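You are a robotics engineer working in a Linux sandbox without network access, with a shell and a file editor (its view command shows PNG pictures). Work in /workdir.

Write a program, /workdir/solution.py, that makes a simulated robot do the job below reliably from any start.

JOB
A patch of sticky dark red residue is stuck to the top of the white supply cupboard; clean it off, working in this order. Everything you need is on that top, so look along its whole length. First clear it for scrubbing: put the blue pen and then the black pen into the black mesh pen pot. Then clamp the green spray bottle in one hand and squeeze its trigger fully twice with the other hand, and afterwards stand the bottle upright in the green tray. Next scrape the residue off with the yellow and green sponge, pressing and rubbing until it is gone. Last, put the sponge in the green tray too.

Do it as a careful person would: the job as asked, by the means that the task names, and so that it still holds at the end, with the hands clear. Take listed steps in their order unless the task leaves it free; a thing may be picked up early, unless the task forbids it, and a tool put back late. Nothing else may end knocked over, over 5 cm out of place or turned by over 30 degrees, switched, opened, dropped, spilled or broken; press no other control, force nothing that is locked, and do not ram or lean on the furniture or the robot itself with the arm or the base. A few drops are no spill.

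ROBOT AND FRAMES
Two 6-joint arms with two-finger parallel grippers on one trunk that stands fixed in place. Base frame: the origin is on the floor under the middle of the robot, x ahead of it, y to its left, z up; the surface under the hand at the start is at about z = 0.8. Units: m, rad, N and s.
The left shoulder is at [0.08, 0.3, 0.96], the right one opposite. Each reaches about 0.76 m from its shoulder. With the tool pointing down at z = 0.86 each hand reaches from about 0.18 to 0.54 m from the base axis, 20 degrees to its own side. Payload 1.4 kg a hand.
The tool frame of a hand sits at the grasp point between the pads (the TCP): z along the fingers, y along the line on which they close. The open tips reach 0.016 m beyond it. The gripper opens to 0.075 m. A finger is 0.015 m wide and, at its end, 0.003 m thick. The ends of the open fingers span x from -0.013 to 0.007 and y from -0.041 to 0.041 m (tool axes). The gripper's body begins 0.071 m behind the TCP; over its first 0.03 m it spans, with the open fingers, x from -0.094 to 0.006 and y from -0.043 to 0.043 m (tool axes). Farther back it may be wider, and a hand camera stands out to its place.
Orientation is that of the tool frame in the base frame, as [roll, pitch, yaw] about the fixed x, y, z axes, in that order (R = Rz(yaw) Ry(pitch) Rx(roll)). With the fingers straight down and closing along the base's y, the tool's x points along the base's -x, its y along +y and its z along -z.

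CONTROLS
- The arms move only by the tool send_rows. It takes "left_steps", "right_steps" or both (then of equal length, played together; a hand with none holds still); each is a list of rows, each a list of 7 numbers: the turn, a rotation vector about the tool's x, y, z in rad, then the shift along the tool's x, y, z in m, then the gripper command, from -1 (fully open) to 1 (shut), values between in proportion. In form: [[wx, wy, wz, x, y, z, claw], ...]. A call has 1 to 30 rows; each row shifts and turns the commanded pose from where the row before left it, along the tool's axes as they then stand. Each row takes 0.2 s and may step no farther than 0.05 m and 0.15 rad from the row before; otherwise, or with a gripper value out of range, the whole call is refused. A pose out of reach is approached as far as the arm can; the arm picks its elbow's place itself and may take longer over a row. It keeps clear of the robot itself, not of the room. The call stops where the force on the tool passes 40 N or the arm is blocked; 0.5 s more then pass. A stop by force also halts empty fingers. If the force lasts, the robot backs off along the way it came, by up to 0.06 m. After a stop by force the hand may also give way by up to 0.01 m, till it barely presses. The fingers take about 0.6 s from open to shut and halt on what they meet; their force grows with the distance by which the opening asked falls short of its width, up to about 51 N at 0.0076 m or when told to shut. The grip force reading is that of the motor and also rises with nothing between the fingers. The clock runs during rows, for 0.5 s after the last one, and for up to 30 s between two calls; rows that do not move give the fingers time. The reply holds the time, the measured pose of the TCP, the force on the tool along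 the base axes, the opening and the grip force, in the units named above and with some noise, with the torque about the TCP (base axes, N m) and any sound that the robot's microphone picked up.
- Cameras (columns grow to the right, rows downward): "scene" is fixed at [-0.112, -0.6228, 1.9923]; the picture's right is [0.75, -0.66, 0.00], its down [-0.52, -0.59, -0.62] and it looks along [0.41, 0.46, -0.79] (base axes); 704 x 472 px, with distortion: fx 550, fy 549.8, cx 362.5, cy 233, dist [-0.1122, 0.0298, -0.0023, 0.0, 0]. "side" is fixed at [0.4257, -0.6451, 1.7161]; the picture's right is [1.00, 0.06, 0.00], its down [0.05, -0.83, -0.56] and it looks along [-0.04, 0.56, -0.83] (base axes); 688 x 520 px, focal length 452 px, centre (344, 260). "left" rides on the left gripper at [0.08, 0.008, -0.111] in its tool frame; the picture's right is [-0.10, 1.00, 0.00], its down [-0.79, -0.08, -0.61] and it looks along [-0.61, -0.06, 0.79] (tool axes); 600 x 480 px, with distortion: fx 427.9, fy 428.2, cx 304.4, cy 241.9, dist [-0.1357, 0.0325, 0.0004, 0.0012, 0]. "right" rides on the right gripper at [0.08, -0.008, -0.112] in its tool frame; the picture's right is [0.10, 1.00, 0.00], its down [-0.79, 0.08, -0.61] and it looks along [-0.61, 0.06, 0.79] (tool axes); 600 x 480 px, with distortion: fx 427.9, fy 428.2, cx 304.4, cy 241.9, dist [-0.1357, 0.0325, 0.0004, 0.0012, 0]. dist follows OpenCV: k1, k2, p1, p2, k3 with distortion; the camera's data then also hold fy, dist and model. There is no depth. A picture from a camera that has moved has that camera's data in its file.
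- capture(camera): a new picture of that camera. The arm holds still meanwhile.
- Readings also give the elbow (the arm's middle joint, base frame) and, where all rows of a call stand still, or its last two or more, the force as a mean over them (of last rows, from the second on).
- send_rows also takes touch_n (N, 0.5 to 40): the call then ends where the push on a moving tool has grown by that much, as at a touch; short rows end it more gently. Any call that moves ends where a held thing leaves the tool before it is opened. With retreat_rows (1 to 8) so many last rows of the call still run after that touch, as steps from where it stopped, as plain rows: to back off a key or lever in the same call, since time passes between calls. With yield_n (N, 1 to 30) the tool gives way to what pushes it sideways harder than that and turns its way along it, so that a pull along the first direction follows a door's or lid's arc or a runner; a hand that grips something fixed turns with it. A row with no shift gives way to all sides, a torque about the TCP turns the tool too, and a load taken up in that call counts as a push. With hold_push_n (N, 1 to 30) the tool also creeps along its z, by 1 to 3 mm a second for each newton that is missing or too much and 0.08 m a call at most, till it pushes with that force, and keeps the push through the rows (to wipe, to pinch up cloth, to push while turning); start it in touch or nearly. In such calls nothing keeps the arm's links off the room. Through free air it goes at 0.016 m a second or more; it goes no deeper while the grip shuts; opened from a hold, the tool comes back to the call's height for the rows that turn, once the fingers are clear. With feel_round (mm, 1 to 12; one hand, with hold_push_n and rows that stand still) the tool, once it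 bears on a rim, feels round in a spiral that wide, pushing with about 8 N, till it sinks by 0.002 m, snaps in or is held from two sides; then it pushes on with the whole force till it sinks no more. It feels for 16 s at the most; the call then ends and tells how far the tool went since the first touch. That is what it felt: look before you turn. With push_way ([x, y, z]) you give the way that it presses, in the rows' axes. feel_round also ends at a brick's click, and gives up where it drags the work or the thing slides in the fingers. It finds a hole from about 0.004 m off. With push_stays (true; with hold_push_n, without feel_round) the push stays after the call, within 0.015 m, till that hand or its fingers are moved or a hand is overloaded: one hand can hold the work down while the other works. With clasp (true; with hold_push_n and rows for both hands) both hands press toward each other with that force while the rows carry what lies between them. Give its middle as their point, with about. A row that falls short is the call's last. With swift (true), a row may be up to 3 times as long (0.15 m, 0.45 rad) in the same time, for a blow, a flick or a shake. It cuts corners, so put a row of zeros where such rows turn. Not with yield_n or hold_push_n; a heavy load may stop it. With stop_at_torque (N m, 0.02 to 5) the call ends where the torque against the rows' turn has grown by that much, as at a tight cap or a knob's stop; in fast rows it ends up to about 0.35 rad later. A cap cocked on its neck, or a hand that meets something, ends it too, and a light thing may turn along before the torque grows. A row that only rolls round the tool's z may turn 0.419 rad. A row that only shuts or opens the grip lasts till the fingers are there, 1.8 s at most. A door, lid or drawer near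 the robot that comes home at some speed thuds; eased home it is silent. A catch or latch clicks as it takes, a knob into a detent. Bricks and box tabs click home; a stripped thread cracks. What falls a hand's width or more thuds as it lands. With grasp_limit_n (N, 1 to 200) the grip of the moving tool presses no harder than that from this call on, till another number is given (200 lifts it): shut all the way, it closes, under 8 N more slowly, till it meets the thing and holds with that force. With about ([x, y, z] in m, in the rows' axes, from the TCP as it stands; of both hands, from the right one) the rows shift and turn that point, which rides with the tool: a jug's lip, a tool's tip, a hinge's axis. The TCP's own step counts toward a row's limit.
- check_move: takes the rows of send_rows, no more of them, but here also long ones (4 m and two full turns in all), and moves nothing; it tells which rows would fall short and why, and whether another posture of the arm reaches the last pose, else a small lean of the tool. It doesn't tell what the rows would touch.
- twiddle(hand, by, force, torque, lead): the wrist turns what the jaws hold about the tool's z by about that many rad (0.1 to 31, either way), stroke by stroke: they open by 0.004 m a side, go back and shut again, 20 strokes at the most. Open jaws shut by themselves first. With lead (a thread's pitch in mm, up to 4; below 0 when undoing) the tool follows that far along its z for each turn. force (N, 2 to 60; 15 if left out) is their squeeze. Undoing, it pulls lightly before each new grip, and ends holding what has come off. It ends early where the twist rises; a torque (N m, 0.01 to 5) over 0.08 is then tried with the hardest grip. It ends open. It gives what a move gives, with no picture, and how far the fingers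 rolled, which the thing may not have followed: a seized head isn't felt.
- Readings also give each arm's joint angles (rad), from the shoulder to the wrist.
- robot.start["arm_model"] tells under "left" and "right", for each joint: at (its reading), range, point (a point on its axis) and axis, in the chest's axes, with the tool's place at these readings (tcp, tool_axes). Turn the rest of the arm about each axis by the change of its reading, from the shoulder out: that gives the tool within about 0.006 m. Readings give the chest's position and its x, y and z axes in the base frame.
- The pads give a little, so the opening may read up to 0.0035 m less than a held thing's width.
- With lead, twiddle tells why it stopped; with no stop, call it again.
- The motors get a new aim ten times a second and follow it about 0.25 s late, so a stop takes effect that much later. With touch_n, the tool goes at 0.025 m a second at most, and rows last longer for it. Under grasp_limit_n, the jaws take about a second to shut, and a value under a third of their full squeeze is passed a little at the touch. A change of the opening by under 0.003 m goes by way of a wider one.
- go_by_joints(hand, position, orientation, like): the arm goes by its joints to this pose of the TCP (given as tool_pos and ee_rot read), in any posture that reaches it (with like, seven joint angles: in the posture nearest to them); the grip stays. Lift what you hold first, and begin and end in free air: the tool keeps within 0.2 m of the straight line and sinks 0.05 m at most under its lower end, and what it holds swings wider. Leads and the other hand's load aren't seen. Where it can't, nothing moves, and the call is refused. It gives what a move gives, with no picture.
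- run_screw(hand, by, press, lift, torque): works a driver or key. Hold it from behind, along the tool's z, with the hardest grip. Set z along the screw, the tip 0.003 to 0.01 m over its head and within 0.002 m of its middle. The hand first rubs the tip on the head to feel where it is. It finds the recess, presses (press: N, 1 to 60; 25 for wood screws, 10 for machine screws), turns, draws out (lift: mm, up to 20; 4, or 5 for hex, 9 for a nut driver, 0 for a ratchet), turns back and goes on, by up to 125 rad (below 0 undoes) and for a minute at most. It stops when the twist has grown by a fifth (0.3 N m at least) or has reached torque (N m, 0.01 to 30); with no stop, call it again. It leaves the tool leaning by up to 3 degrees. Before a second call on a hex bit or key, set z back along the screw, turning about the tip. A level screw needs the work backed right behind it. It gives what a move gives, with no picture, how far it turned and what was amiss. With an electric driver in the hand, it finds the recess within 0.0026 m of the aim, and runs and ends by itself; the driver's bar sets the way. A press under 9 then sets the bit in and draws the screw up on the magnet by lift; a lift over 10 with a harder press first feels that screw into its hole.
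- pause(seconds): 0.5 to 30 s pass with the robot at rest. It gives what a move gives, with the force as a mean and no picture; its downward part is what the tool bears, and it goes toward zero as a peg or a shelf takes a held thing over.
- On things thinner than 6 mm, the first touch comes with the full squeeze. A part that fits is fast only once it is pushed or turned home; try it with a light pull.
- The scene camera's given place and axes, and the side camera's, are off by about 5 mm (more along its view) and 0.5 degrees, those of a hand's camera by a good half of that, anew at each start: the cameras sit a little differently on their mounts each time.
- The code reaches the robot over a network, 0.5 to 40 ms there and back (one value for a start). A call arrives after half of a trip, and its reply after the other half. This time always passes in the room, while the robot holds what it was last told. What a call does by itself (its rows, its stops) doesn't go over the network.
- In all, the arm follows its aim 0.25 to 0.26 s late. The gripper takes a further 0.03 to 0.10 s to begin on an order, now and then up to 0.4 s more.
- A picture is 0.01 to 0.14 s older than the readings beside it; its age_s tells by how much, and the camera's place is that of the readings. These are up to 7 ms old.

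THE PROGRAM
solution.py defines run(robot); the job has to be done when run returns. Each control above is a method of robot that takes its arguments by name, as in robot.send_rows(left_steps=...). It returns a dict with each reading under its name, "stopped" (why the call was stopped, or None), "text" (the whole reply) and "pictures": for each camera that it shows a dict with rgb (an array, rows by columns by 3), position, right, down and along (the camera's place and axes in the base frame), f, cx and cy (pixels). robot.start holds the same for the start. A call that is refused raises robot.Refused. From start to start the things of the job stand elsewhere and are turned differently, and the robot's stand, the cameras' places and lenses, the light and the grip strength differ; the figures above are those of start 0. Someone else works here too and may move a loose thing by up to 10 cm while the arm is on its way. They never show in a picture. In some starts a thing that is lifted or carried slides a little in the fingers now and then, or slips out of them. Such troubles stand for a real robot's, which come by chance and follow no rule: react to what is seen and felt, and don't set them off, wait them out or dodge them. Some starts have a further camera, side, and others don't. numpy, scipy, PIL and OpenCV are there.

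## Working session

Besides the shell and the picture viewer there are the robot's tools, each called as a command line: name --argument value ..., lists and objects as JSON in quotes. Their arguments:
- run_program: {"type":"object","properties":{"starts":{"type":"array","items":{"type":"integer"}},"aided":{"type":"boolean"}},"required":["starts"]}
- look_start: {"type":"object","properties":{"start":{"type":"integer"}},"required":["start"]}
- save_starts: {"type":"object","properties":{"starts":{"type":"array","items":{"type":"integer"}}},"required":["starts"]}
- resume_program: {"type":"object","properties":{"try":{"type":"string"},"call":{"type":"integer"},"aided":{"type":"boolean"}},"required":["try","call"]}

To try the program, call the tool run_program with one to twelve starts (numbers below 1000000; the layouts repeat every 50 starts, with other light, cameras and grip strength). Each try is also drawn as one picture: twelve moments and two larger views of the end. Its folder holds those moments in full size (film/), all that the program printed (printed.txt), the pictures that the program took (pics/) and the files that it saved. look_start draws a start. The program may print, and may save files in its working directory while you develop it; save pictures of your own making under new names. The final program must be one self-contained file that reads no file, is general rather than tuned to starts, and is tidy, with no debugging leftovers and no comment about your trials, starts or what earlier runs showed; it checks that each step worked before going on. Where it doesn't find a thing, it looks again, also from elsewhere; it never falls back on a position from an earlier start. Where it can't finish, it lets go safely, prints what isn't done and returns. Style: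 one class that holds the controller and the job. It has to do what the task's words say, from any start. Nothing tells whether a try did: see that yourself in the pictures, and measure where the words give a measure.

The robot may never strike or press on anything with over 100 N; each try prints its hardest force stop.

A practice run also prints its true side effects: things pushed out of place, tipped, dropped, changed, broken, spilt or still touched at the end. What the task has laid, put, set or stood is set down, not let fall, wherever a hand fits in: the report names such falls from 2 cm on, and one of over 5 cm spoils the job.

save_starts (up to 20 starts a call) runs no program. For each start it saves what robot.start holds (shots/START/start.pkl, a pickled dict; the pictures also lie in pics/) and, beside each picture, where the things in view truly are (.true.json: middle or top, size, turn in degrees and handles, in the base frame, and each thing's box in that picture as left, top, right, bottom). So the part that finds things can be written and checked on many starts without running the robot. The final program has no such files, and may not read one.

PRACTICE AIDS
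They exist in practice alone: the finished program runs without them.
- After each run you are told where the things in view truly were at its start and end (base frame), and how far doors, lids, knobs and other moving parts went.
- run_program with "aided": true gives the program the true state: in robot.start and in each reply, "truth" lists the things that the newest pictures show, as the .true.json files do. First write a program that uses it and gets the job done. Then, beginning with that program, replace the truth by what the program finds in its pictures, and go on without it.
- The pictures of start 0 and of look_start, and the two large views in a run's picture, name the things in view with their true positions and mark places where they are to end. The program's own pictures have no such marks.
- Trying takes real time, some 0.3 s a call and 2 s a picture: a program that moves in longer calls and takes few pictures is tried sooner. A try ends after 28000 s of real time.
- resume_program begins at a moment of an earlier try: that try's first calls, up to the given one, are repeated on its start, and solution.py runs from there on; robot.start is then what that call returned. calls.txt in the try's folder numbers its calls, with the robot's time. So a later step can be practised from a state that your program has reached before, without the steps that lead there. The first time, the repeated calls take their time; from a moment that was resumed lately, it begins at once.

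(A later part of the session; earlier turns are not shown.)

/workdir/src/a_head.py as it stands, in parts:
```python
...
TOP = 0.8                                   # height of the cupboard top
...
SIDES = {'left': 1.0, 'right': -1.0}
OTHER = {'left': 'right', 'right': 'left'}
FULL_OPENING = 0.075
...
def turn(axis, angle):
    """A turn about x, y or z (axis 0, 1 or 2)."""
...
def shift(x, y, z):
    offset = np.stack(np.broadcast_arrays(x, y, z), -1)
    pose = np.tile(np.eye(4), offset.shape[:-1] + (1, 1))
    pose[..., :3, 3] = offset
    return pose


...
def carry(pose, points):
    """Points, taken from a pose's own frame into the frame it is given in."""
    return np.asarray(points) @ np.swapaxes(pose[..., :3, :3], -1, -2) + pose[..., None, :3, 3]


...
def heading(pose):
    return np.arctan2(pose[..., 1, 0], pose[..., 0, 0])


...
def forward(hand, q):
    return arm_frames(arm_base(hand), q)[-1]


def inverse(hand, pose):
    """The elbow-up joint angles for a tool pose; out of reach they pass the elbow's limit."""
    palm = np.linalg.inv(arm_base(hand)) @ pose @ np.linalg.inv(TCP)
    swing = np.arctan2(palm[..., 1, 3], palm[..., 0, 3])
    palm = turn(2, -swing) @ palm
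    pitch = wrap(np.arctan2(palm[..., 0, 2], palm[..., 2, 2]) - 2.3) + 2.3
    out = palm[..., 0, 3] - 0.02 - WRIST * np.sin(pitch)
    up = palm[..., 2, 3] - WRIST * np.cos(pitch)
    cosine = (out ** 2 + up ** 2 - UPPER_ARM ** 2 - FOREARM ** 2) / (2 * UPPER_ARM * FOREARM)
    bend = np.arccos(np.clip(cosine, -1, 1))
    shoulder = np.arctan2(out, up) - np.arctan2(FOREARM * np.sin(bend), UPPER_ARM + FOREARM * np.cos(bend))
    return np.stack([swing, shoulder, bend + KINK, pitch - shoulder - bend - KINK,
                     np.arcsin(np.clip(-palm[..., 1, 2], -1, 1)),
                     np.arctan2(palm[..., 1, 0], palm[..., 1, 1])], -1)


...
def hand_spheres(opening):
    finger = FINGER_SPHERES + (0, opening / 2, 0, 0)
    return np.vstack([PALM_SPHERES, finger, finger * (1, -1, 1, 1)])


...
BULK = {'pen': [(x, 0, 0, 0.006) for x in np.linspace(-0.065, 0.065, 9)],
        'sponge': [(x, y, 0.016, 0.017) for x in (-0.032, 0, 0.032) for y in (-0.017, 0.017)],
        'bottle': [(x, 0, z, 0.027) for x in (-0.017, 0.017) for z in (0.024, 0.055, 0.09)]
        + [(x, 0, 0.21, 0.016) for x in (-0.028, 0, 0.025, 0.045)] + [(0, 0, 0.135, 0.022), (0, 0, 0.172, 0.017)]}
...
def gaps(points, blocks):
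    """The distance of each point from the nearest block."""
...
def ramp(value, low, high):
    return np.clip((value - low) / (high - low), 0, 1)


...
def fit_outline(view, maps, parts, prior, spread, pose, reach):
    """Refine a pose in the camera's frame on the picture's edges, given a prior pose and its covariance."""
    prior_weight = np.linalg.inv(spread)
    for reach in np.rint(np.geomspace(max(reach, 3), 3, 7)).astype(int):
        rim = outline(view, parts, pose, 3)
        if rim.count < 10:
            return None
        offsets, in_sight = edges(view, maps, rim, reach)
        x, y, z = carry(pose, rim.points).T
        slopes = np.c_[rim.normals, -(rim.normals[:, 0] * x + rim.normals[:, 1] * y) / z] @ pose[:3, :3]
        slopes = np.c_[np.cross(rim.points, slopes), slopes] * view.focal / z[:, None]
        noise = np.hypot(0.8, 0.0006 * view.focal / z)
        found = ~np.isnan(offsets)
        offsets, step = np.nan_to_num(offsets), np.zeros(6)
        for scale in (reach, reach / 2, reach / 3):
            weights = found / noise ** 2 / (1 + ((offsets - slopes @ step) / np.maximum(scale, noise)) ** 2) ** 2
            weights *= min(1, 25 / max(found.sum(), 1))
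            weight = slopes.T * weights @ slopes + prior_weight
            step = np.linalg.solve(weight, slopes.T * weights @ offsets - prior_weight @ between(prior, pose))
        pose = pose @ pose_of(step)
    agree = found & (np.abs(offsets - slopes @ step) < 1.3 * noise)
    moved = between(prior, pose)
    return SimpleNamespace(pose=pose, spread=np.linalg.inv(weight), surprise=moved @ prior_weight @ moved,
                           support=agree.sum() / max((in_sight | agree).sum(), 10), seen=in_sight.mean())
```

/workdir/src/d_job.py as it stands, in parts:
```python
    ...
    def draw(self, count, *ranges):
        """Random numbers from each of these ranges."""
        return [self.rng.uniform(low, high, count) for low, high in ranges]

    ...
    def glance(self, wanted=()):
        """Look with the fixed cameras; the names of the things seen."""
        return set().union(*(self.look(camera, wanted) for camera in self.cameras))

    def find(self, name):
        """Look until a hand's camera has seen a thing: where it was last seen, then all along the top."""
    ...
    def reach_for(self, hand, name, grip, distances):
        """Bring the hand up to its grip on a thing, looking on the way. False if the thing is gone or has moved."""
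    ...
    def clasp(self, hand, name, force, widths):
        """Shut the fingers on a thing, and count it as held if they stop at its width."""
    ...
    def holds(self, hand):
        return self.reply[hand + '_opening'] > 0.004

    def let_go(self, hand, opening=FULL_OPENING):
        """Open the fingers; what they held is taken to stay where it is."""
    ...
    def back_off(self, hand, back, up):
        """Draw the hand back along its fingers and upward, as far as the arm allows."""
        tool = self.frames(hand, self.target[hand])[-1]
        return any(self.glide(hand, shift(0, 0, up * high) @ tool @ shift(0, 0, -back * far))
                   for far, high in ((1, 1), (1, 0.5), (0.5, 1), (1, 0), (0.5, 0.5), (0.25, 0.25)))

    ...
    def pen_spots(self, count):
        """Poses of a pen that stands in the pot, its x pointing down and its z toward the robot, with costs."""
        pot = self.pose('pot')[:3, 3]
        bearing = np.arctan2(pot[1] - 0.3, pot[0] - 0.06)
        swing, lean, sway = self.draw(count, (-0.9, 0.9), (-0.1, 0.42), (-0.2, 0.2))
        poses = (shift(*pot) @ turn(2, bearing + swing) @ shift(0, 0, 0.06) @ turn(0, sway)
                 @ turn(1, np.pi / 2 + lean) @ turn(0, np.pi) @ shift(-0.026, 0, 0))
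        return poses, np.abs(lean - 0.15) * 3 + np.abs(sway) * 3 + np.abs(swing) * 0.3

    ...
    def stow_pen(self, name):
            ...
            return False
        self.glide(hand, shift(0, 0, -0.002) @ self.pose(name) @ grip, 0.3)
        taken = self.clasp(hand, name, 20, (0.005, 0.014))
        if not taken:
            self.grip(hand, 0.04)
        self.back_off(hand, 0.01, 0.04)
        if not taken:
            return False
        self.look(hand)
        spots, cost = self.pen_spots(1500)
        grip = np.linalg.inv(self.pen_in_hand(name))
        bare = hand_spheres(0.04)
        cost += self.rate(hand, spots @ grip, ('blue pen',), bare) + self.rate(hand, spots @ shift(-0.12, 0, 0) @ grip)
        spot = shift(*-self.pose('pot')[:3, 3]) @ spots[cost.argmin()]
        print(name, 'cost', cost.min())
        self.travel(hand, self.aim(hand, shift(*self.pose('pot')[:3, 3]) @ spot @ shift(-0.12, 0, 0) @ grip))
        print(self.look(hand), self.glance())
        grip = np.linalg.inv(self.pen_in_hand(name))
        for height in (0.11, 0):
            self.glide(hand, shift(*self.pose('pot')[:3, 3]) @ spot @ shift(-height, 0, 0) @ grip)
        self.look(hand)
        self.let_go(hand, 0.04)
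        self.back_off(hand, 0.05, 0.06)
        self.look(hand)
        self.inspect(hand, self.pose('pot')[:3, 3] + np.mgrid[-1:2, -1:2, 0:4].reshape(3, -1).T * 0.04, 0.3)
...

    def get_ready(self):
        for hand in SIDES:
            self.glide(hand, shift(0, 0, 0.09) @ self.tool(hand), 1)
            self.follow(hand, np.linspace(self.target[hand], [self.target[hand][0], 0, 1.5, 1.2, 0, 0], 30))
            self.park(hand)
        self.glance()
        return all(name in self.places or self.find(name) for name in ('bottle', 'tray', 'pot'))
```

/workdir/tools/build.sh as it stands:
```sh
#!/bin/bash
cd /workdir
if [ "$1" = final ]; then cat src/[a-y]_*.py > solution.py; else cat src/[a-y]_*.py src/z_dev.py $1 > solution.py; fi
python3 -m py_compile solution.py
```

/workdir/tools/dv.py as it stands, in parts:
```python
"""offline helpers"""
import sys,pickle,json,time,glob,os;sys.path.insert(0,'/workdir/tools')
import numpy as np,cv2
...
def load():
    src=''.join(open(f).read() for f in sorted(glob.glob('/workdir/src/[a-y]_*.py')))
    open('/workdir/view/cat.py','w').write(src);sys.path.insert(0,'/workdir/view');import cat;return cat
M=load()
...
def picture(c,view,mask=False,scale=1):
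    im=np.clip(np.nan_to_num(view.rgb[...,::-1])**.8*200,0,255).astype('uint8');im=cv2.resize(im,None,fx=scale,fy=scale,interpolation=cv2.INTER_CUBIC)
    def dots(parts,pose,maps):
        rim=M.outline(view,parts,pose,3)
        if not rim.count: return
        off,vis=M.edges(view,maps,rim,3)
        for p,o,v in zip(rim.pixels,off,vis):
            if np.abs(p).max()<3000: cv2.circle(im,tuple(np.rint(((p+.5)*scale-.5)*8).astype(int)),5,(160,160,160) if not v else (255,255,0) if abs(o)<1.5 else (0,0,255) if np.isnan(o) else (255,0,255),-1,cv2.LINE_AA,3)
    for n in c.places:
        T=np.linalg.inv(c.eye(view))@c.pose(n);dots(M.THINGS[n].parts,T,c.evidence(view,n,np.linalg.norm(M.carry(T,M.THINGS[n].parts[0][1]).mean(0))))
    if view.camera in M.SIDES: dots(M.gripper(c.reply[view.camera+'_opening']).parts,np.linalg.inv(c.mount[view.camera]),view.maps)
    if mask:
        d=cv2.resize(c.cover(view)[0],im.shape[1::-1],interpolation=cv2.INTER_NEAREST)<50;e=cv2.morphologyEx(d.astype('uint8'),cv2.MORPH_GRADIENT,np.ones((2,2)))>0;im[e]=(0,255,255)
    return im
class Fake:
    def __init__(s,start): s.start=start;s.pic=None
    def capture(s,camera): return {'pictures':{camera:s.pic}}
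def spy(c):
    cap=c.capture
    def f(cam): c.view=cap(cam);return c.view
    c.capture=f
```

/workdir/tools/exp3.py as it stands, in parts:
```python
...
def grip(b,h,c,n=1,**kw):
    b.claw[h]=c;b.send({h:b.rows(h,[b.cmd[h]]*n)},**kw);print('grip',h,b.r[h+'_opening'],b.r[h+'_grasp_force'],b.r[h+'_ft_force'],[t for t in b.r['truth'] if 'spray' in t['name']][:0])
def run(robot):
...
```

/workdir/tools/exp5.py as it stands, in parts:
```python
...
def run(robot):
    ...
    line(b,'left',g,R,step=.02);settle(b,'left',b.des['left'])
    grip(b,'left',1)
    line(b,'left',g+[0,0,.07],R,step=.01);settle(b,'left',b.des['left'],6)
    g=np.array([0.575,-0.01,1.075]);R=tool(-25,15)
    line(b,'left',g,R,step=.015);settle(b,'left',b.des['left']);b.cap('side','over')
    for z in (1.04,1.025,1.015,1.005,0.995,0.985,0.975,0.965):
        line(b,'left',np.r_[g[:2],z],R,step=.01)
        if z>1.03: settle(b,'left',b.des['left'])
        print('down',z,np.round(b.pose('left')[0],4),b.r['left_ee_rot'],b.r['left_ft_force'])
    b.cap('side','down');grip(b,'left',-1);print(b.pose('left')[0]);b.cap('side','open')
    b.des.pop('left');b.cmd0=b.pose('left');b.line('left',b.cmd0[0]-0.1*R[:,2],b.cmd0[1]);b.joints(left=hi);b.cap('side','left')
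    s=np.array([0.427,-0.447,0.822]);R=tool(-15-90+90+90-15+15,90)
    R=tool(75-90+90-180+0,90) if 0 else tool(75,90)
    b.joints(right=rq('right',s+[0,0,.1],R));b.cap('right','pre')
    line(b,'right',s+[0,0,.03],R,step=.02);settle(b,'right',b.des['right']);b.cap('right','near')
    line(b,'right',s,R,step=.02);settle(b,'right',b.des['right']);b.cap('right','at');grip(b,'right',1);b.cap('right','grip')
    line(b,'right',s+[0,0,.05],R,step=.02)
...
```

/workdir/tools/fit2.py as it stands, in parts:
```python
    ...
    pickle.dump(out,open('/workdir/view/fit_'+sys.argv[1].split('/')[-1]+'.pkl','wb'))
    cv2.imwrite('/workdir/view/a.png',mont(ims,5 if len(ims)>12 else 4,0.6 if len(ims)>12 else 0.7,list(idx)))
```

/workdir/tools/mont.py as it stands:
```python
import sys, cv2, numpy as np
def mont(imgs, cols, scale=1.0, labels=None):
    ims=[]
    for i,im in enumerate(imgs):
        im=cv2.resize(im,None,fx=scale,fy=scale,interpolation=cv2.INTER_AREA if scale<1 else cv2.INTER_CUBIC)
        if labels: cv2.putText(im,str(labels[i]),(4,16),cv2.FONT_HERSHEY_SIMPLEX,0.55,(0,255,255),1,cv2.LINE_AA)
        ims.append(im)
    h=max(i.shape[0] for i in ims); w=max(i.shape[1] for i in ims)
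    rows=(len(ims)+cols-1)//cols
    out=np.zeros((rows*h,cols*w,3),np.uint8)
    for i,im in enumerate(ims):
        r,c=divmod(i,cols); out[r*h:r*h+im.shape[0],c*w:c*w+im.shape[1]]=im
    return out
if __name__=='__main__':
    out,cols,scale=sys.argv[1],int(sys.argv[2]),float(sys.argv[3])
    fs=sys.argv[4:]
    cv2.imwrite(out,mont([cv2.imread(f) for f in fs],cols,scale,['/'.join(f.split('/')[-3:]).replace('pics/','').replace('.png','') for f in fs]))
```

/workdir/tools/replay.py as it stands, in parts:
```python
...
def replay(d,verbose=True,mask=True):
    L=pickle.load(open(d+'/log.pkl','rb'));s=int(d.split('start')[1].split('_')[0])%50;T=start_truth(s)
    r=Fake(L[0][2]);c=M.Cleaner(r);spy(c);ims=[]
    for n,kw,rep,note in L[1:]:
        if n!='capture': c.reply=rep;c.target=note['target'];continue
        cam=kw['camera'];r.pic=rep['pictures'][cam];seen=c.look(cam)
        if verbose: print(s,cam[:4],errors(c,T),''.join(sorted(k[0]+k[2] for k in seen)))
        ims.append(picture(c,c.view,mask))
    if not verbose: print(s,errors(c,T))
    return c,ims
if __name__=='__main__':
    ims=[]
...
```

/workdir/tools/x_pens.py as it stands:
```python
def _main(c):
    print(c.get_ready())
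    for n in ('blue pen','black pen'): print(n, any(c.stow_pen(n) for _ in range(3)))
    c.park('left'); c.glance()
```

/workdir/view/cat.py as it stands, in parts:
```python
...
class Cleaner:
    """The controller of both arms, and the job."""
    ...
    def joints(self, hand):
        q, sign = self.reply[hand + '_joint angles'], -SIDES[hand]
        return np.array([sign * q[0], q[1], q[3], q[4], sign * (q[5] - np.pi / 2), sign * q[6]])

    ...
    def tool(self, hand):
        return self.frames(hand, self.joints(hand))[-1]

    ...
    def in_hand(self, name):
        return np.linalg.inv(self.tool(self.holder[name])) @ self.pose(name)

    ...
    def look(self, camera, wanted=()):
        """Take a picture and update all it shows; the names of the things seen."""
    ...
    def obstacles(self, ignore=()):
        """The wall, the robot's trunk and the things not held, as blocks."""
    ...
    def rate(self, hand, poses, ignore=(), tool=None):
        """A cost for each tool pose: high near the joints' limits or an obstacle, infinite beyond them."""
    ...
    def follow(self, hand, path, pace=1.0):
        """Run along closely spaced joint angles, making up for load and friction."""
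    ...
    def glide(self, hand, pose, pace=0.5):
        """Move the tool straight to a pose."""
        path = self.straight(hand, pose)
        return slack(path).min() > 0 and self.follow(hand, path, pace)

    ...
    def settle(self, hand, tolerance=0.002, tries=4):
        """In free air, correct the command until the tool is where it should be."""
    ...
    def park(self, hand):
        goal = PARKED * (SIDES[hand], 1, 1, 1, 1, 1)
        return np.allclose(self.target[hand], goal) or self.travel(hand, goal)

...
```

run_program --starts '[1]' --aided true

```text
start 1: the program ran to its end; ended at 122 s after 66 calls; force stops 0; side effects: none; picture: runs/013_start1/film.png
truly, at the start (base frame, m): pen middle [0.505, 0.249, 0.805], turned 124.0 degrees; pen pot middle [0.685, 0.29, 0.849], turned 67.0 degrees; pen middle [0.417, 0.156, 0.805], turned -71.0 degrees; small spray bottle middle [0.413, -0.024, 0.912], turned 176.0 degrees; small spray bottle trigger middle [0.444, -0.026, 0.98], turned to -0.0 degrees (shut 0.0, open 20.0); returns tray top [0.638, 0.034, 0.803], turned 5.0 degrees; sponge middle [0.413, -0.388, 0.816]; returns tray middle [0.638, 0.034, 0.825], turned -175.0 degrees; whiteboard wiper middle [0.62, -0.35, 0.814], turned -180.0 degrees; packed tray middle [0.476, 0.55, 0.755], turned -90.0 degrees; right supply cupboard door middle [0.325, -0.249, 0.541], turned to 0.0 degrees (shut 0.0, open 108.0); left supply cupboard door middle [0.325, 0.149, 0.541], turned to 0.0 degrees (shut 0.0, open 108.0)
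truly, at the end (base frame, m): pen middle [0.707, 0.292, 0.871], turned 7.0 degrees; pen pot middle [0.685, 0.29, 0.849], turned 67.0 degrees; pen middle [0.685, 0.297, 0.864], turned 54.0 degrees; small spray bottle middle [0.413, -0.024, 0.912], turned 176.0 degrees; small spray bottle trigger middle [0.444, -0.026, 0.98], turned to -0.0 degrees (shut 0.0, open 20.0); returns tray top [0.638, 0.034, 0.803], turned 5.0 degrees; sponge middle [0.413, -0.388, 0.816]; returns tray middle [0.638, 0.034, 0.825], turned -175.0 degrees
truly, parts that move: small spray bottle trigger turns from 0 (shut) to 20 (open) degrees: -0 at the start, -0 to -0 on the way, -0 at the end; right supply cupboard door turns from 0 (shut) to 108 (open) degrees: 0 at the start, 0 to 0 on the way, 0 at the end; left supply cupboard door turns from 0 (shut) to 108 (open) degrees: 0 at the start, 0 to 0 on the way, 0 at the end
True
blue pen cost 0.3491185306324934
{'blue pen'} {'black pen', 'bottle', 'wiper', 'pot', 'tray', 'sponge'}
blue pen True
black pen cost 2.482798170035229
{'black pen'} {'bottle', 'wiper', 'pot', 'tray', 'sponge'}
black pen True
cpu 33
```

```bash
cd /workdir; df -h . | tail -1; du -sh runs; cat > src/z_dev.py <<'E'


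# ---- practice harness (not part of the program)
import pickle as _pk, time as _tm, copy as _cp, sys as _sy
def _frames():
    fr = _sy._getframe(2)
    while fr:
        yield fr
        fr = fr.f_back
class _Rec:
    def __init__(s, robot):
        s._r = robot; s.start = robot.start; s.Refused = robot.Refused; s.log = [('start', {}, robot.start, None)]; s.c = None
    def __getattr__(s, name):
        f = getattr(s._r, name)
        def g(**kw):
            r = f(**kw)
            c = s.c
            frs = list(_frames())
            note = dict(cpu=_tm.process_time(), fn=[fr.f_code.co_name for fr in frs if fr.f_code.co_name[0] not in '<_'][:7],
                        wanted=next((fr.f_locals.get('wanted') for fr in frs if fr.f_code.co_name == 'look'), None),
                        snap=_cp.deepcopy({k: v for k, v in c.__dict__.items() if k not in ('robot', 'reply', 'look') and (k != 'covariance' or name == 'capture')}))
            s.log.append((name, kw, r, note))
            return r
        return g
_notes = []
def note(*a):
    _notes.append('%d: ' % _R[0].log.__len__() + ' '.join(np.array2string(x, precision=3, suppress_small=True) if isinstance(x, np.ndarray) else '%.4g' % x if isinstance(x, float) else str(x) for x in a))
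_R = []
def run(robot):
    rec = _Rec(robot); _R.append(rec)
    try:
        c = rec.c = Cleaner(rec)
        _main(c)
    finally:
        _pk.dump(rec.log, open('log.pkl', 'wb'))
        open('notes.txt', 'w').write('\n'.join(_notes) + '\n')
        print('cpu', round(_tm.process_time()))
E
cat > tools/show.py <<'E'
"""show.py run [first last] : list the calls;  show.py run pics i j k.. [-r raw] [-sN scale] : redo these looks with the current code"""
import sys;sys.path.insert(0,'/workdir/tools')
from dv import *
import copy
def openlog(d):
    d=d if '/' in d else glob.glob('/workdir/runs/'+d.replace(':','_start'))[0]
    return pickle.load(open(d+'/log.pkl','rb'))
def restore(L,i):
    r=Fake(L[0][2]);c=M.Cleaner(r);k=max([j for j in range(i+1) if L[j][0]=='capture'],default=None)
    if k: c.covariance=L[k][3]['snap']['covariance'].copy()
    c.__dict__.update(copy.deepcopy(L[i][3]['snap']));c.reply=next(L[j][2] for j in range(i,-1,-1) if L[j][0]!='capture');spy(c)
    if L[i][0]=='capture': r.pic=L[i][2]['pictures'][L[i][1]['camera']]
    return c
def listing(L,a=1,b=None):
    for i,(n,kw,rep,note) in list(enumerate(L))[a:b]:
        fn='<'.join(f for f in note['fn'] if f not in('send','follow','capture','look','run','g'))[:44]
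        if n=='capture': print(i,'PIC',kw['camera'],fn);continue
        c=restore(L,i);h=next((k[:-6] for k in kw if k.endswith('_steps')),'left')
        print(i,h[0],len(kw.get(h+'_steps',[])),fn,'t%.0f'%rep['time'],np.round(c.tool(h)[:3,3],3),'miss',np.round(1e3*(M.forward(h,c.joints(h))-M.forward(h,c.target[h]))[:3,3]).astype(int),'op %.4f gf %.0f'%(rep[h+'_opening'],rep[h+'_grasp_force']),'F',np.round(rep[h+'_ft_force']).astype(int),(rep['stopped'] or '')[:70],*[l[:60] for l in rep['text'].split('\n') if 'heard' in l or 'out of reach' in l])
def pics(L,idx,raw=False):
    ims=[]
    for i in idx:
        c=restore(L,i);cam=L[i][1]['camera']
        if raw: im=np.ascontiguousarray(np.array(c.robot.pic['rgb'])[...,::-1]);seen=[]
        else: seen=c.look(cam,L[i][3]['wanted'] or ());im=picture(c,c.view)
        cv2.putText(im,'%d %s'%(i,' '.join(sorted(k[:3] for k in seen))),(4,im.shape[0]-8),0,.8,(0,255,255),2);ims.append(im)
    return ims
if __name__=='__main__':
    a=[x for x in sys.argv[1:] if x[0]!='-'];o=[x for x in sys.argv[1:] if x[0]=='-'];L=openlog(a[0])
    if a[1:2]==['pics']:
        idx=[j for x in a[2:] for j in (range(int(x.split(':')[0]),min(len(L),int(x.split(':')[1])+1)) if ':' in x else [int(x)]) if L[j][0]=='capture']
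        if '-h' in o: idx=[j for j in idx if L[j][1]['camera'] in M.SIDES]
        sc=next((float(x[2:]) for x in o if x[1]=='s'),.6);cv2.imwrite('/workdir/view/a.png',mont(pics(L,idx,'-r' in o),min(len(idx),int(2.5/sc)),sc))
    else: listing(L,*map(int,a[1:]))
E
python3 - <<'E'
import sys;sys.path.insert(0,'/workdir/tools')
from dv import *
L=pickle.load(open('/workdir/runs/013_start1/log.pkl','rb'))
ims=[]
for i,(n,kw,rep,note) in enumerate(L):
    if n=='capture' and kw['camera']=='left':
        im=np.ascontiguousarray(np.array(rep['pictures']['left']['rgb'])[...,::-1]);cv2.putText(im,str(i),(4,470),0,1,(0,255,255),2);ims.append(im)
cv2.imwrite('/workdir/view/a.png',mont(ims,4,.65))
print([r.keys() for n,_,r,_ in L if n=='capture'][0]); print(L[-1][2]['truth'])
E
```

```text
/dev/vda        252G  2.0G   80G   3% /
374M	runs
dict_keys(['stopped', 'text', 'taken', 'truth', 'pictures'])
[{'name': 'pen', 'centre': [0.707, 0.292, 0.871], 'size': [0.142, 0.012, 0.01], 'yaw': 7.0, 'tilt': 76, 'foot_top_z': [0.801, 0.94]}, {'name': 'pen pot', 'centre': [0.685, 0.29, 0.849], 'size': [0.08, 0.08, 0.098], 'yaw': 67.0, 'tilt': 0, 'foot_top_z': [0.8, 0.898]}, {'name': 'pen', 'centre': [0.685, 0.297, 0.864], 'size': [0.142, 0.012, 0.01], 'yaw': 54.0, 'tilt': 71, 'foot_top_z': [0.801, 0.927]}, {'name': 'small spray bottle', 'centre': [0.413, -0.024, 0.912], 'size': [0.099, 0.052, 0.225], 'yaw': 176.0, 'tilt': 0, 'foot_top_z': [0.8, 1.025]}, {'name': 'small spray bottle trigger', 'centre': [0.444, -0.026, 0.98], 'handles': [[0.451, -0.027, 0.975]], 'moves': 'turns', 'axis': [0.08, 1.0, 0.0], 'pivot': [0.44, -0.026, 1.003], 'now': -0.0, 'shut_open': [0.0, 20.0]}, {'name': 'returns tray', 'top': [0.638, 0.034, 0.803], 'size': [0.188, 0.248], 'yaw': 5.0}, {'name': 'sponge', 'centre':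 [0.413, -0.388, 0.816], 'corners': [[0.378, -0.429, 0.829], [0.437, -0.436, 0.817], [0.448, -0.347, 0.803], [0.389, -0.34, 0.817]], 'top_z': 0.832}, {'name': 'returns tray', 'centre': [0.638, 0.034, 0.825], 'size': [0.2, 0.26, 0.05], 'yaw': -175.0, 'tilt': 0, 'foot_top_z': [0.8, 0.85]}]
```

View /workdir/view/a.png

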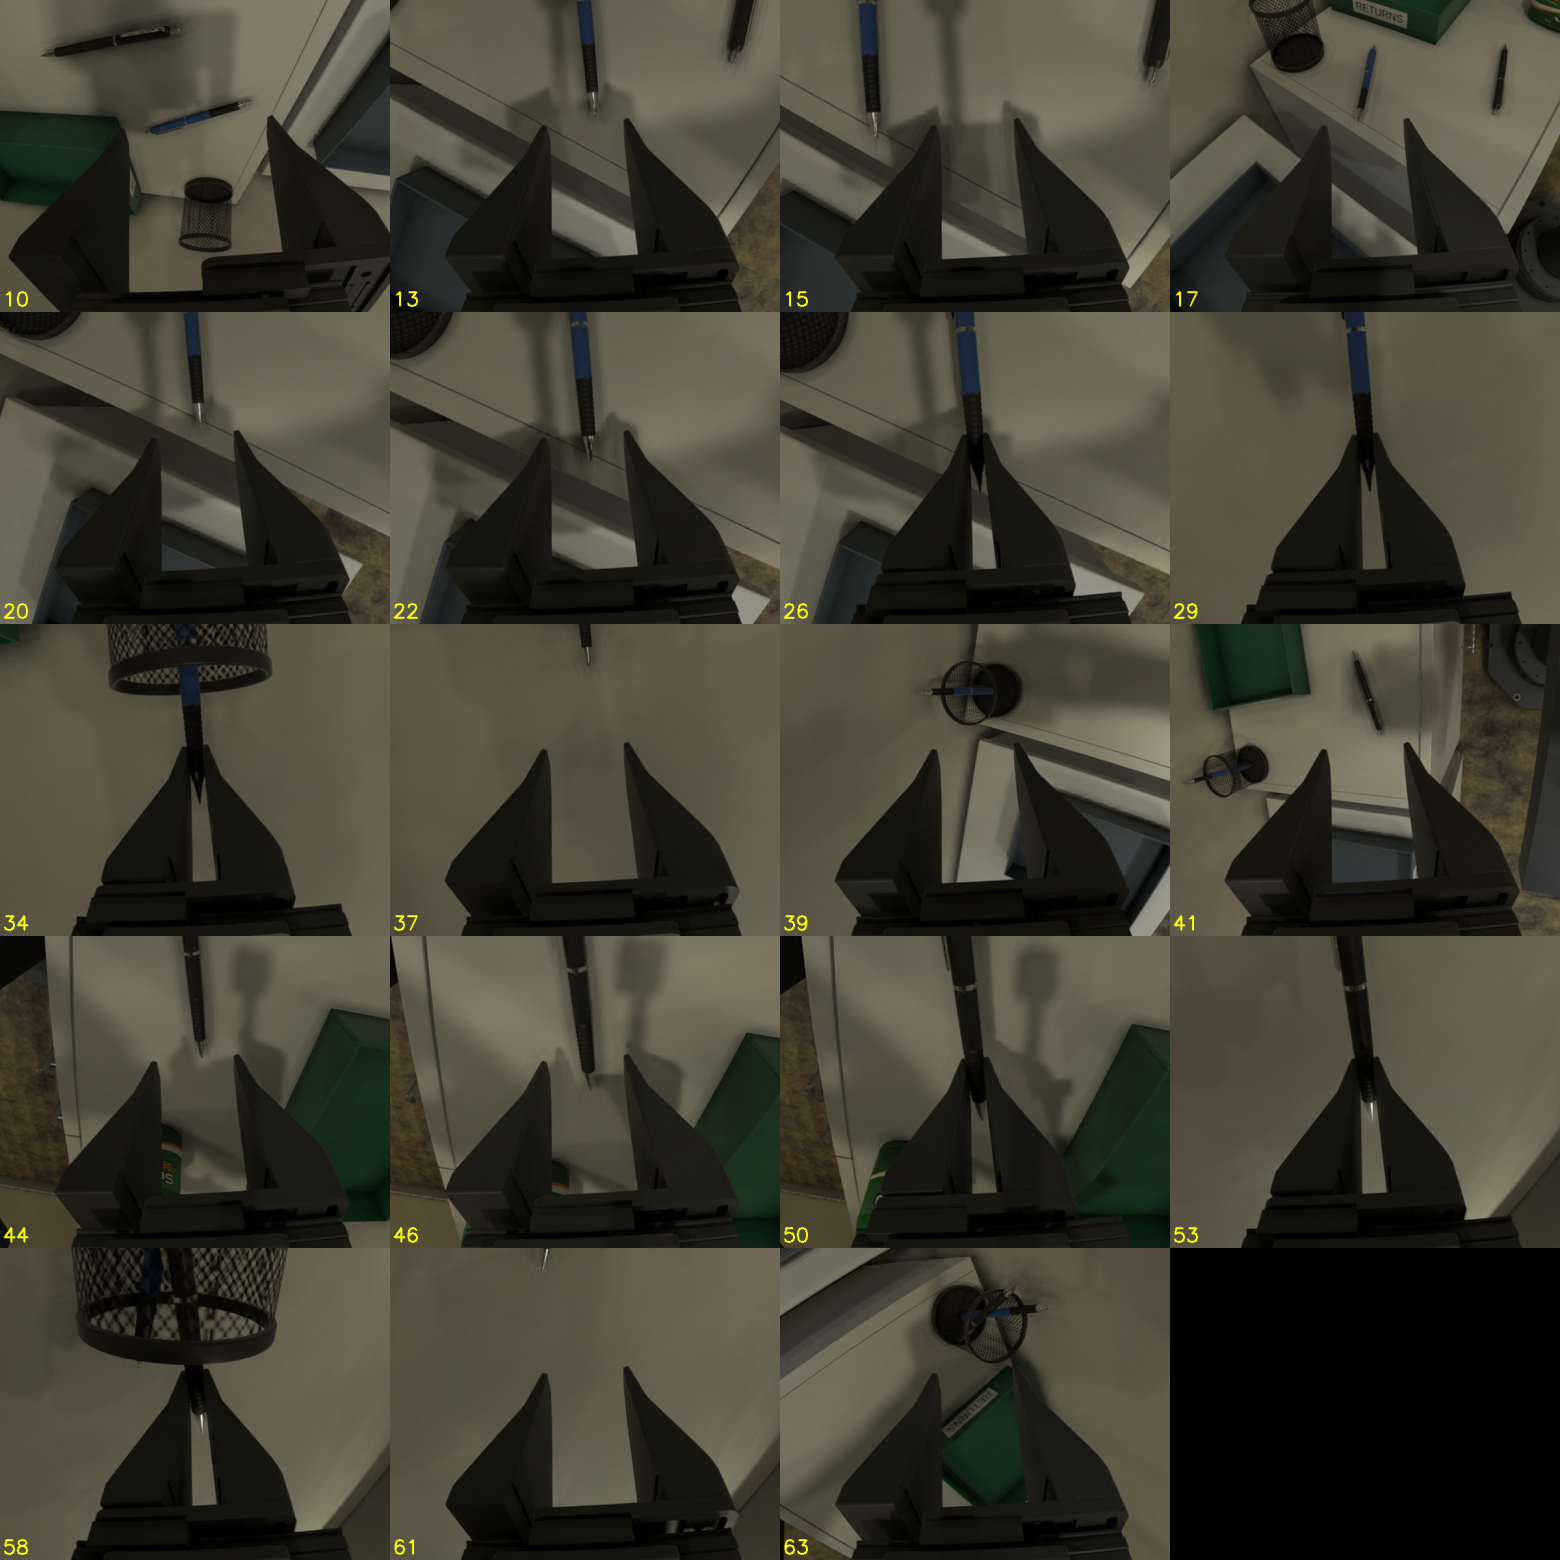

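```bash
cd /workdir; cat >> tools/dv.py <<'E'
NAMES={'returns tray':'tray','small spray bottle':'bottle','whiteboard wiper':'wiper','pen pot':'pot','sponge':'sponge'}
MID={'tray':(0,0,.025),'bottle':(.0085,0,.1125),'wiper':(0,0,.014),'pot':(0,0,.049),'sponge':(0,0,.016),'blue pen':(0,0,0),'black pen':(0,0,0)}
def versus(c,things,names=None):
    out=[]
    for n in M.THINGS:
        if n not in c.places or (names is not None and n not in names): continue
        P=c.pose(n);p=M.carry(P,[MID[n]])[0];ts=[t for t in things if 'centre' in t and (NAMES.get(t['name'])==n or t['name']=='pen'==n[-3:])]
        if not ts: continue
        t=min(ts,key=lambda t:np.linalg.norm(t['centre']-p));e=1e3*(p-t['centre'])
        tilt=np.degrees(np.arcsin(abs(P[2,0])) if 'pen' in n else np.arccos(min(1,P[2,2])))
        out.append('%s%s %.0f %.0f %.0f'%(n[:3],'*'*(n in c.holder),*e)+(' t%.0f/%s'%(tilt,t.get('tilt','')) if tilt>2 or t.get('tilt',0)>2 else ''))
    return ' | '.join(out)
E
python3 - <<'E'
p='/workdir/tools/show.py';s=open(p).read()
s=s.replace("""        if n=='capture': print(i,'PIC',kw['camera'],fn);continue""","""        if n=='capture':
            c=restore(L,i);seen=c.look(kw['camera'],note['wanted'] or ());print(i,'PIC',kw['camera'],fn,'::',versus(c,rep.get('truth',[]),seen),'UNSEEN' if set(c.holder)-seen else '');continue""")
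open(p,'w').write(s)
p='/workdir/src/d_job.py';s=open(p).read()
s=s.replace("shift(-0.026, 0, 0))","shift(-0.022, 0, 0))").replace("print(name, 'cost'","note(name, 'cost'").replace("print(self.look(hand), self.glance())","self.look(hand)\n        self.glance()")
a=s.index("    def get_ready")
s=s[:a]+'''    # ------------------------------------------------------------ the bottle

    def head_grips(self, pitch, from_front=False):
        """Grips on the spray head from behind or from the nozzle's side, the fingers pitched downward."""
        return shift(0, 0, 0.209) @ turn(2, np.pi * from_front) @ turn(1, np.pi / 2 + pitch) @ shift(0, 0, -0.002)

    def trigger_grips(self, hand, pitch):
        """Grips from the side with one finger before the trigger and one behind the neck."""
        return (shift(0.015, 0, 0.162) @ turn(2, -SIDES[hand] * np.pi / 2) @ turn(1, np.pi / 2 + pitch)
                @ shift(0, 0, -0.006))

    def rate_grip(self, hand, poses, name, lead=0.07):
        """The cost of grips on a thing together with that of the way in."""
        bare = hand_spheres(FULL_OPENING)
        return sum(self.rate(hand, poses @ shift(0, 0, -back), (name, 'arm', 'top'), bare) for back in (0, lead))

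    def rate_carrying(self, hand, poses, grips, ignore=()):
        """The cost of holding the bottle at these poses."""
        balls = np.array(BULK['bottle'])
        room = (gaps(carry(poses, balls[:, :3]), self.obstacles(('bottle',) + ignore)) - balls[:, 3]).min(-1)
        return (self.rate(hand, poses @ grips, ('bottle', 'arm'), hand_spheres(0.026))
                + np.where(room > 0.003, 2 * ramp(room, 0.025, 0), np.inf))

    def squeezing_place(self, hand, grip):
        """Where this hand should hold the bottle, the other hand's grip on the trigger there, and the cost."""
        start = self.pose('bottle')[:2, 3]
        x, y, yaw, pitch = self.draw(1200, (max(start[0] - 0.06, 0.41), 0.52), (-0.12, 0.12), (0.4, 1.2), (-0.35, 0))
        poses = shift(x, y, TOP + 0.03) @ turn(2, -SIDES[hand] * yaw)
        grips = self.trigger_grips(OTHER[hand], pitch)
        cost = self.rate_carrying(hand, poses, grip) + self.rate_grip(OTHER[hand], poses @ grips, 'bottle')
        cost += 2 * np.hypot(x - start[0], y - start[1]) + 2 * np.abs(pitch + 0.2)
        return poses[cost.argmin()], grips[cost.argmin()], cost.min()

    def bottle_place(self, hand, grip):
        """Where in the tray this hand should stand the bottle, leaving room on the right, and the cost."""
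        tray = self.pose('tray')
        x, y, yaw = self.draw(1200, (-0.06, 0.06), (-0.09, 0.09), (-0.4, 1.2))
        x, y, _ = carry(tray, np.c_[x, y, 0 * x]).T
        poses = shift(x, y, TOP + 0.003) @ turn(2, -SIDES[hand] * yaw)
        cost = self.rate_carrying(hand, shift(0, 0, 0.012) @ poses, grip) + self.rate_grip(hand, poses @ grip, 'bottle')
        cost += self.rate_carrying(hand, shift(0, 0, 0.07) @ poses, grip, ('tray',))
        cost += 12 * np.maximum(tray[1, 3] + 0.06 - y, 0) + 0.2 * np.abs(yaw - 0.4)
        return poses[cost.argmin()], cost.min()

    def bottle_grip(self):
        """A hand and its grip from behind with which the bottle can be squeezed and put away, or None."""
        options = []
        for hand in SIDES:
            for pitch in (0.2, 0.35, 0.5):
                grip = self.head_grips(pitch)
                cost = self.rate_grip(hand, (self.pose('bottle') @ grip)[None], 'bottle')[0] + abs(pitch - 0.5)
                if np.isfinite(cost):
                    cost += self.squeezing_place(hand, grip)[2] + self.bottle_place(hand, grip)[1]
                options.append((cost, hand, grip))
        note([(round(o[0], 1), o[1]) for o in options])
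        cost, hand, grip = min(options, key=lambda option: option[0])
        return (hand, grip) if np.isfinite(cost) else None

    def bring(self, name, pose, pace=0.4):
        """Move a held thing straight to a pose."""
        return self.glide(self.holder[name], pose @ np.linalg.inv(self.in_hand(name)), pace)

    def lift_bottle(self, hand, grip):
        self.park(OTHER[hand])
        self.grip(hand, FULL_OPENING)
        if not self.reach_for(hand, 'bottle', grip, (0.08, 0.04)):
            return False
        self.glide(hand, self.pose('bottle') @ grip, 0.3)
        self.settle(hand)
        self.look(hand)
        standing = self.pose('bottle')
        if not self.clasp(hand, 'bottle', 200, (0.02, 0.03)):
            self.grip(hand, FULL_OPENING)
            self.back_off(hand, 0.08, 0.02)
            return False
        self.load[hand] = 5.0, carry(self.in_hand('bottle'), [(0, 0, 0.07)])[0]
        self.bring('bottle', shift(0, 0, 0.03) @ standing, 0.3)
        self.look(hand)
        return self.holds(hand)

    def stand_bottle(self, pose):
        """Lower the held bottle onto a spot until its weight is taken over, and let go."""
        hand = self.holder['bottle']
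        self.bring('bottle', shift(0, 0, 0.012) @ pose, 0.3)
        self.settle(hand, 0.003)
        self.look(hand)
        self.glance()
        self.bring('bottle', shift(0, 0, 0.002) @ pose, 0.2)
        self.load[hand], self.trim[hand] = (0.0, np.zeros(3)), np.zeros(6)
        for depth in np.arange(0.004, 0.035, 0.005):
            self.bring('bottle', shift(0, 0, -depth) @ pose, 0.2)
            if self.pose('bottle')[2, 3] > pose[2, 3] - depth + 0.002:
                break
        self.follow(hand, self.joints(hand)[None])
        self.let_go(hand)
        self.look(hand)
        self.back_off(hand, 0.08, 0.02)
        self.look(hand)

    def squeeze(self):
        hand, grip = self.bottle_grip()
        other = OTHER[hand]
        if not self.lift_bottle(hand, grip):
            return False
        pose, pinch, cost = self.squeezing_place(hand, np.linalg.inv(self.in_hand('bottle')))
        note('squeeze at', pose[:3, 3], heading(pose), cost)
        self.bring('bottle', pose)
        self.settle(hand, 0.004)
        self.glance()
        self.grip(other, FULL_OPENING)
        note('reach', self.reach_for(other, 'bottle', pinch, (0.07, 0.035)))
        self.glide(other, self.pose('bottle') @ pinch, 0.3)
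        self.settle(other)
        self.look(other)
        for _ in range(2):
            note(self.grip(other, 0, grasp_limit_n=200), self.reply['text'][-200:])
            self.look(other)
            self.grip(other, FULL_OPENING)
            self.look(other)
        self.back_off(other, 0.08, 0)
        self.park(other)
        self.glance()
        spot, cost = self.bottle_place(hand, np.linalg.inv(self.in_hand('bottle')))
        note('spot', spot[:3, 3], heading(spot), cost)
        self.bring('bottle', shift(0, 0, 0.045) @ pose)
        self.bring('bottle', shift(0, 0, 0.07) @ spot)
        self.glance()
        self.stand_bottle(spot)
        return True

'''+s[a:]
open(p,'w').write(s)
E
cat > tools/x_bottle.py <<'E'
def _main(c):
    c.get_ready()
    for n in ('blue pen','black pen'): print(n, any(c.stow_pen(n) for _ in range(3)))
    print(any(c.find('bottle') and c.squeeze() for _ in range(2)))
    c.park('left'); c.park('right'); c.glance()
E
tools/build.sh tools/x_bottle.py
```

```text
(no output)
```

run_program --starts '[2]' --aided true

```text
start 2: the program ran to its end; ended at 204 s after 123 calls; force stops 0; side effects: none; picture: runs/014_start2/film.png
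truly, at the start (base frame, m): pen middle [0.426, 0.318, 0.805], turned -73.0 degrees; pen pot middle [0.665, 0.341, 0.849], turned -31.0 degrees; pen middle [0.51, 0.224, 0.805], turned -109.0 degrees; small spray bottle middle [0.498, 0.0, 0.912], turned -180.0 degrees; small spray bottle trigger middle [0.529, 0.0, 0.98], turned to -0.0 degrees (shut 0.0, open 20.0); returns tray top [0.678, 0.078, 0.803], turned 2.0 degrees; sponge middle [0.527, -0.317, 0.816]; returns tray middle [0.678, 0.078, 0.825], turned -178.0 degrees; whiteboard wiper middle [0.67, -0.3, 0.814], turned -180.0 degrees; left supply cupboard door middle [0.375, 0.199, 0.541], turned to 0.0 degrees (shut 0.0, open 108.0); right supply cupboard door middle [0.375, -0.199, 0.541], turned to 0.0 degrees (shut 0.0, open 108.0); packed tray middle [0.526, 0.6, 0.755], turned -90.0 degrees
truly, at the end (base frame, m): pen middle [0.683, 0.338, 0.862], turned -174.0 degrees; pen pot middle [0.677, 0.341, 0.849], turned -31.0 degrees; pen middle [0.665, 0.326, 0.865], turned -63.0 degrees; small spray bottle middle [0.668, 0.137, 0.915], turned 158.0 degrees; small spray bottle trigger middle [0.696, 0.126, 0.983], turned to -0.0 degrees (shut 0.0, open 20.0); returns tray top [0.678, 0.078, 0.803], turned 2.0 degrees; sponge middle [0.527, -0.317, 0.816]; returns tray middle [0.678, 0.078, 0.825], turned -178.0 degrees
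truly, parts that move: small spray bottle trigger turns from 0 (shut) to 20 (open) degrees: -0 at the start, -0 to 20 on the way, -0 at the end; left supply cupboard door turns from 0 (shut) to 108 (open) degrees: 0 at the start, 0 to 0 on the way, 0 at the end; right supply cupboard door turns from 0 (shut) to 108 (open) degrees: 0 at the start, 0 to 0 on the way, 0 at the end
blue pen True
black pen True
True
cpu 58
```

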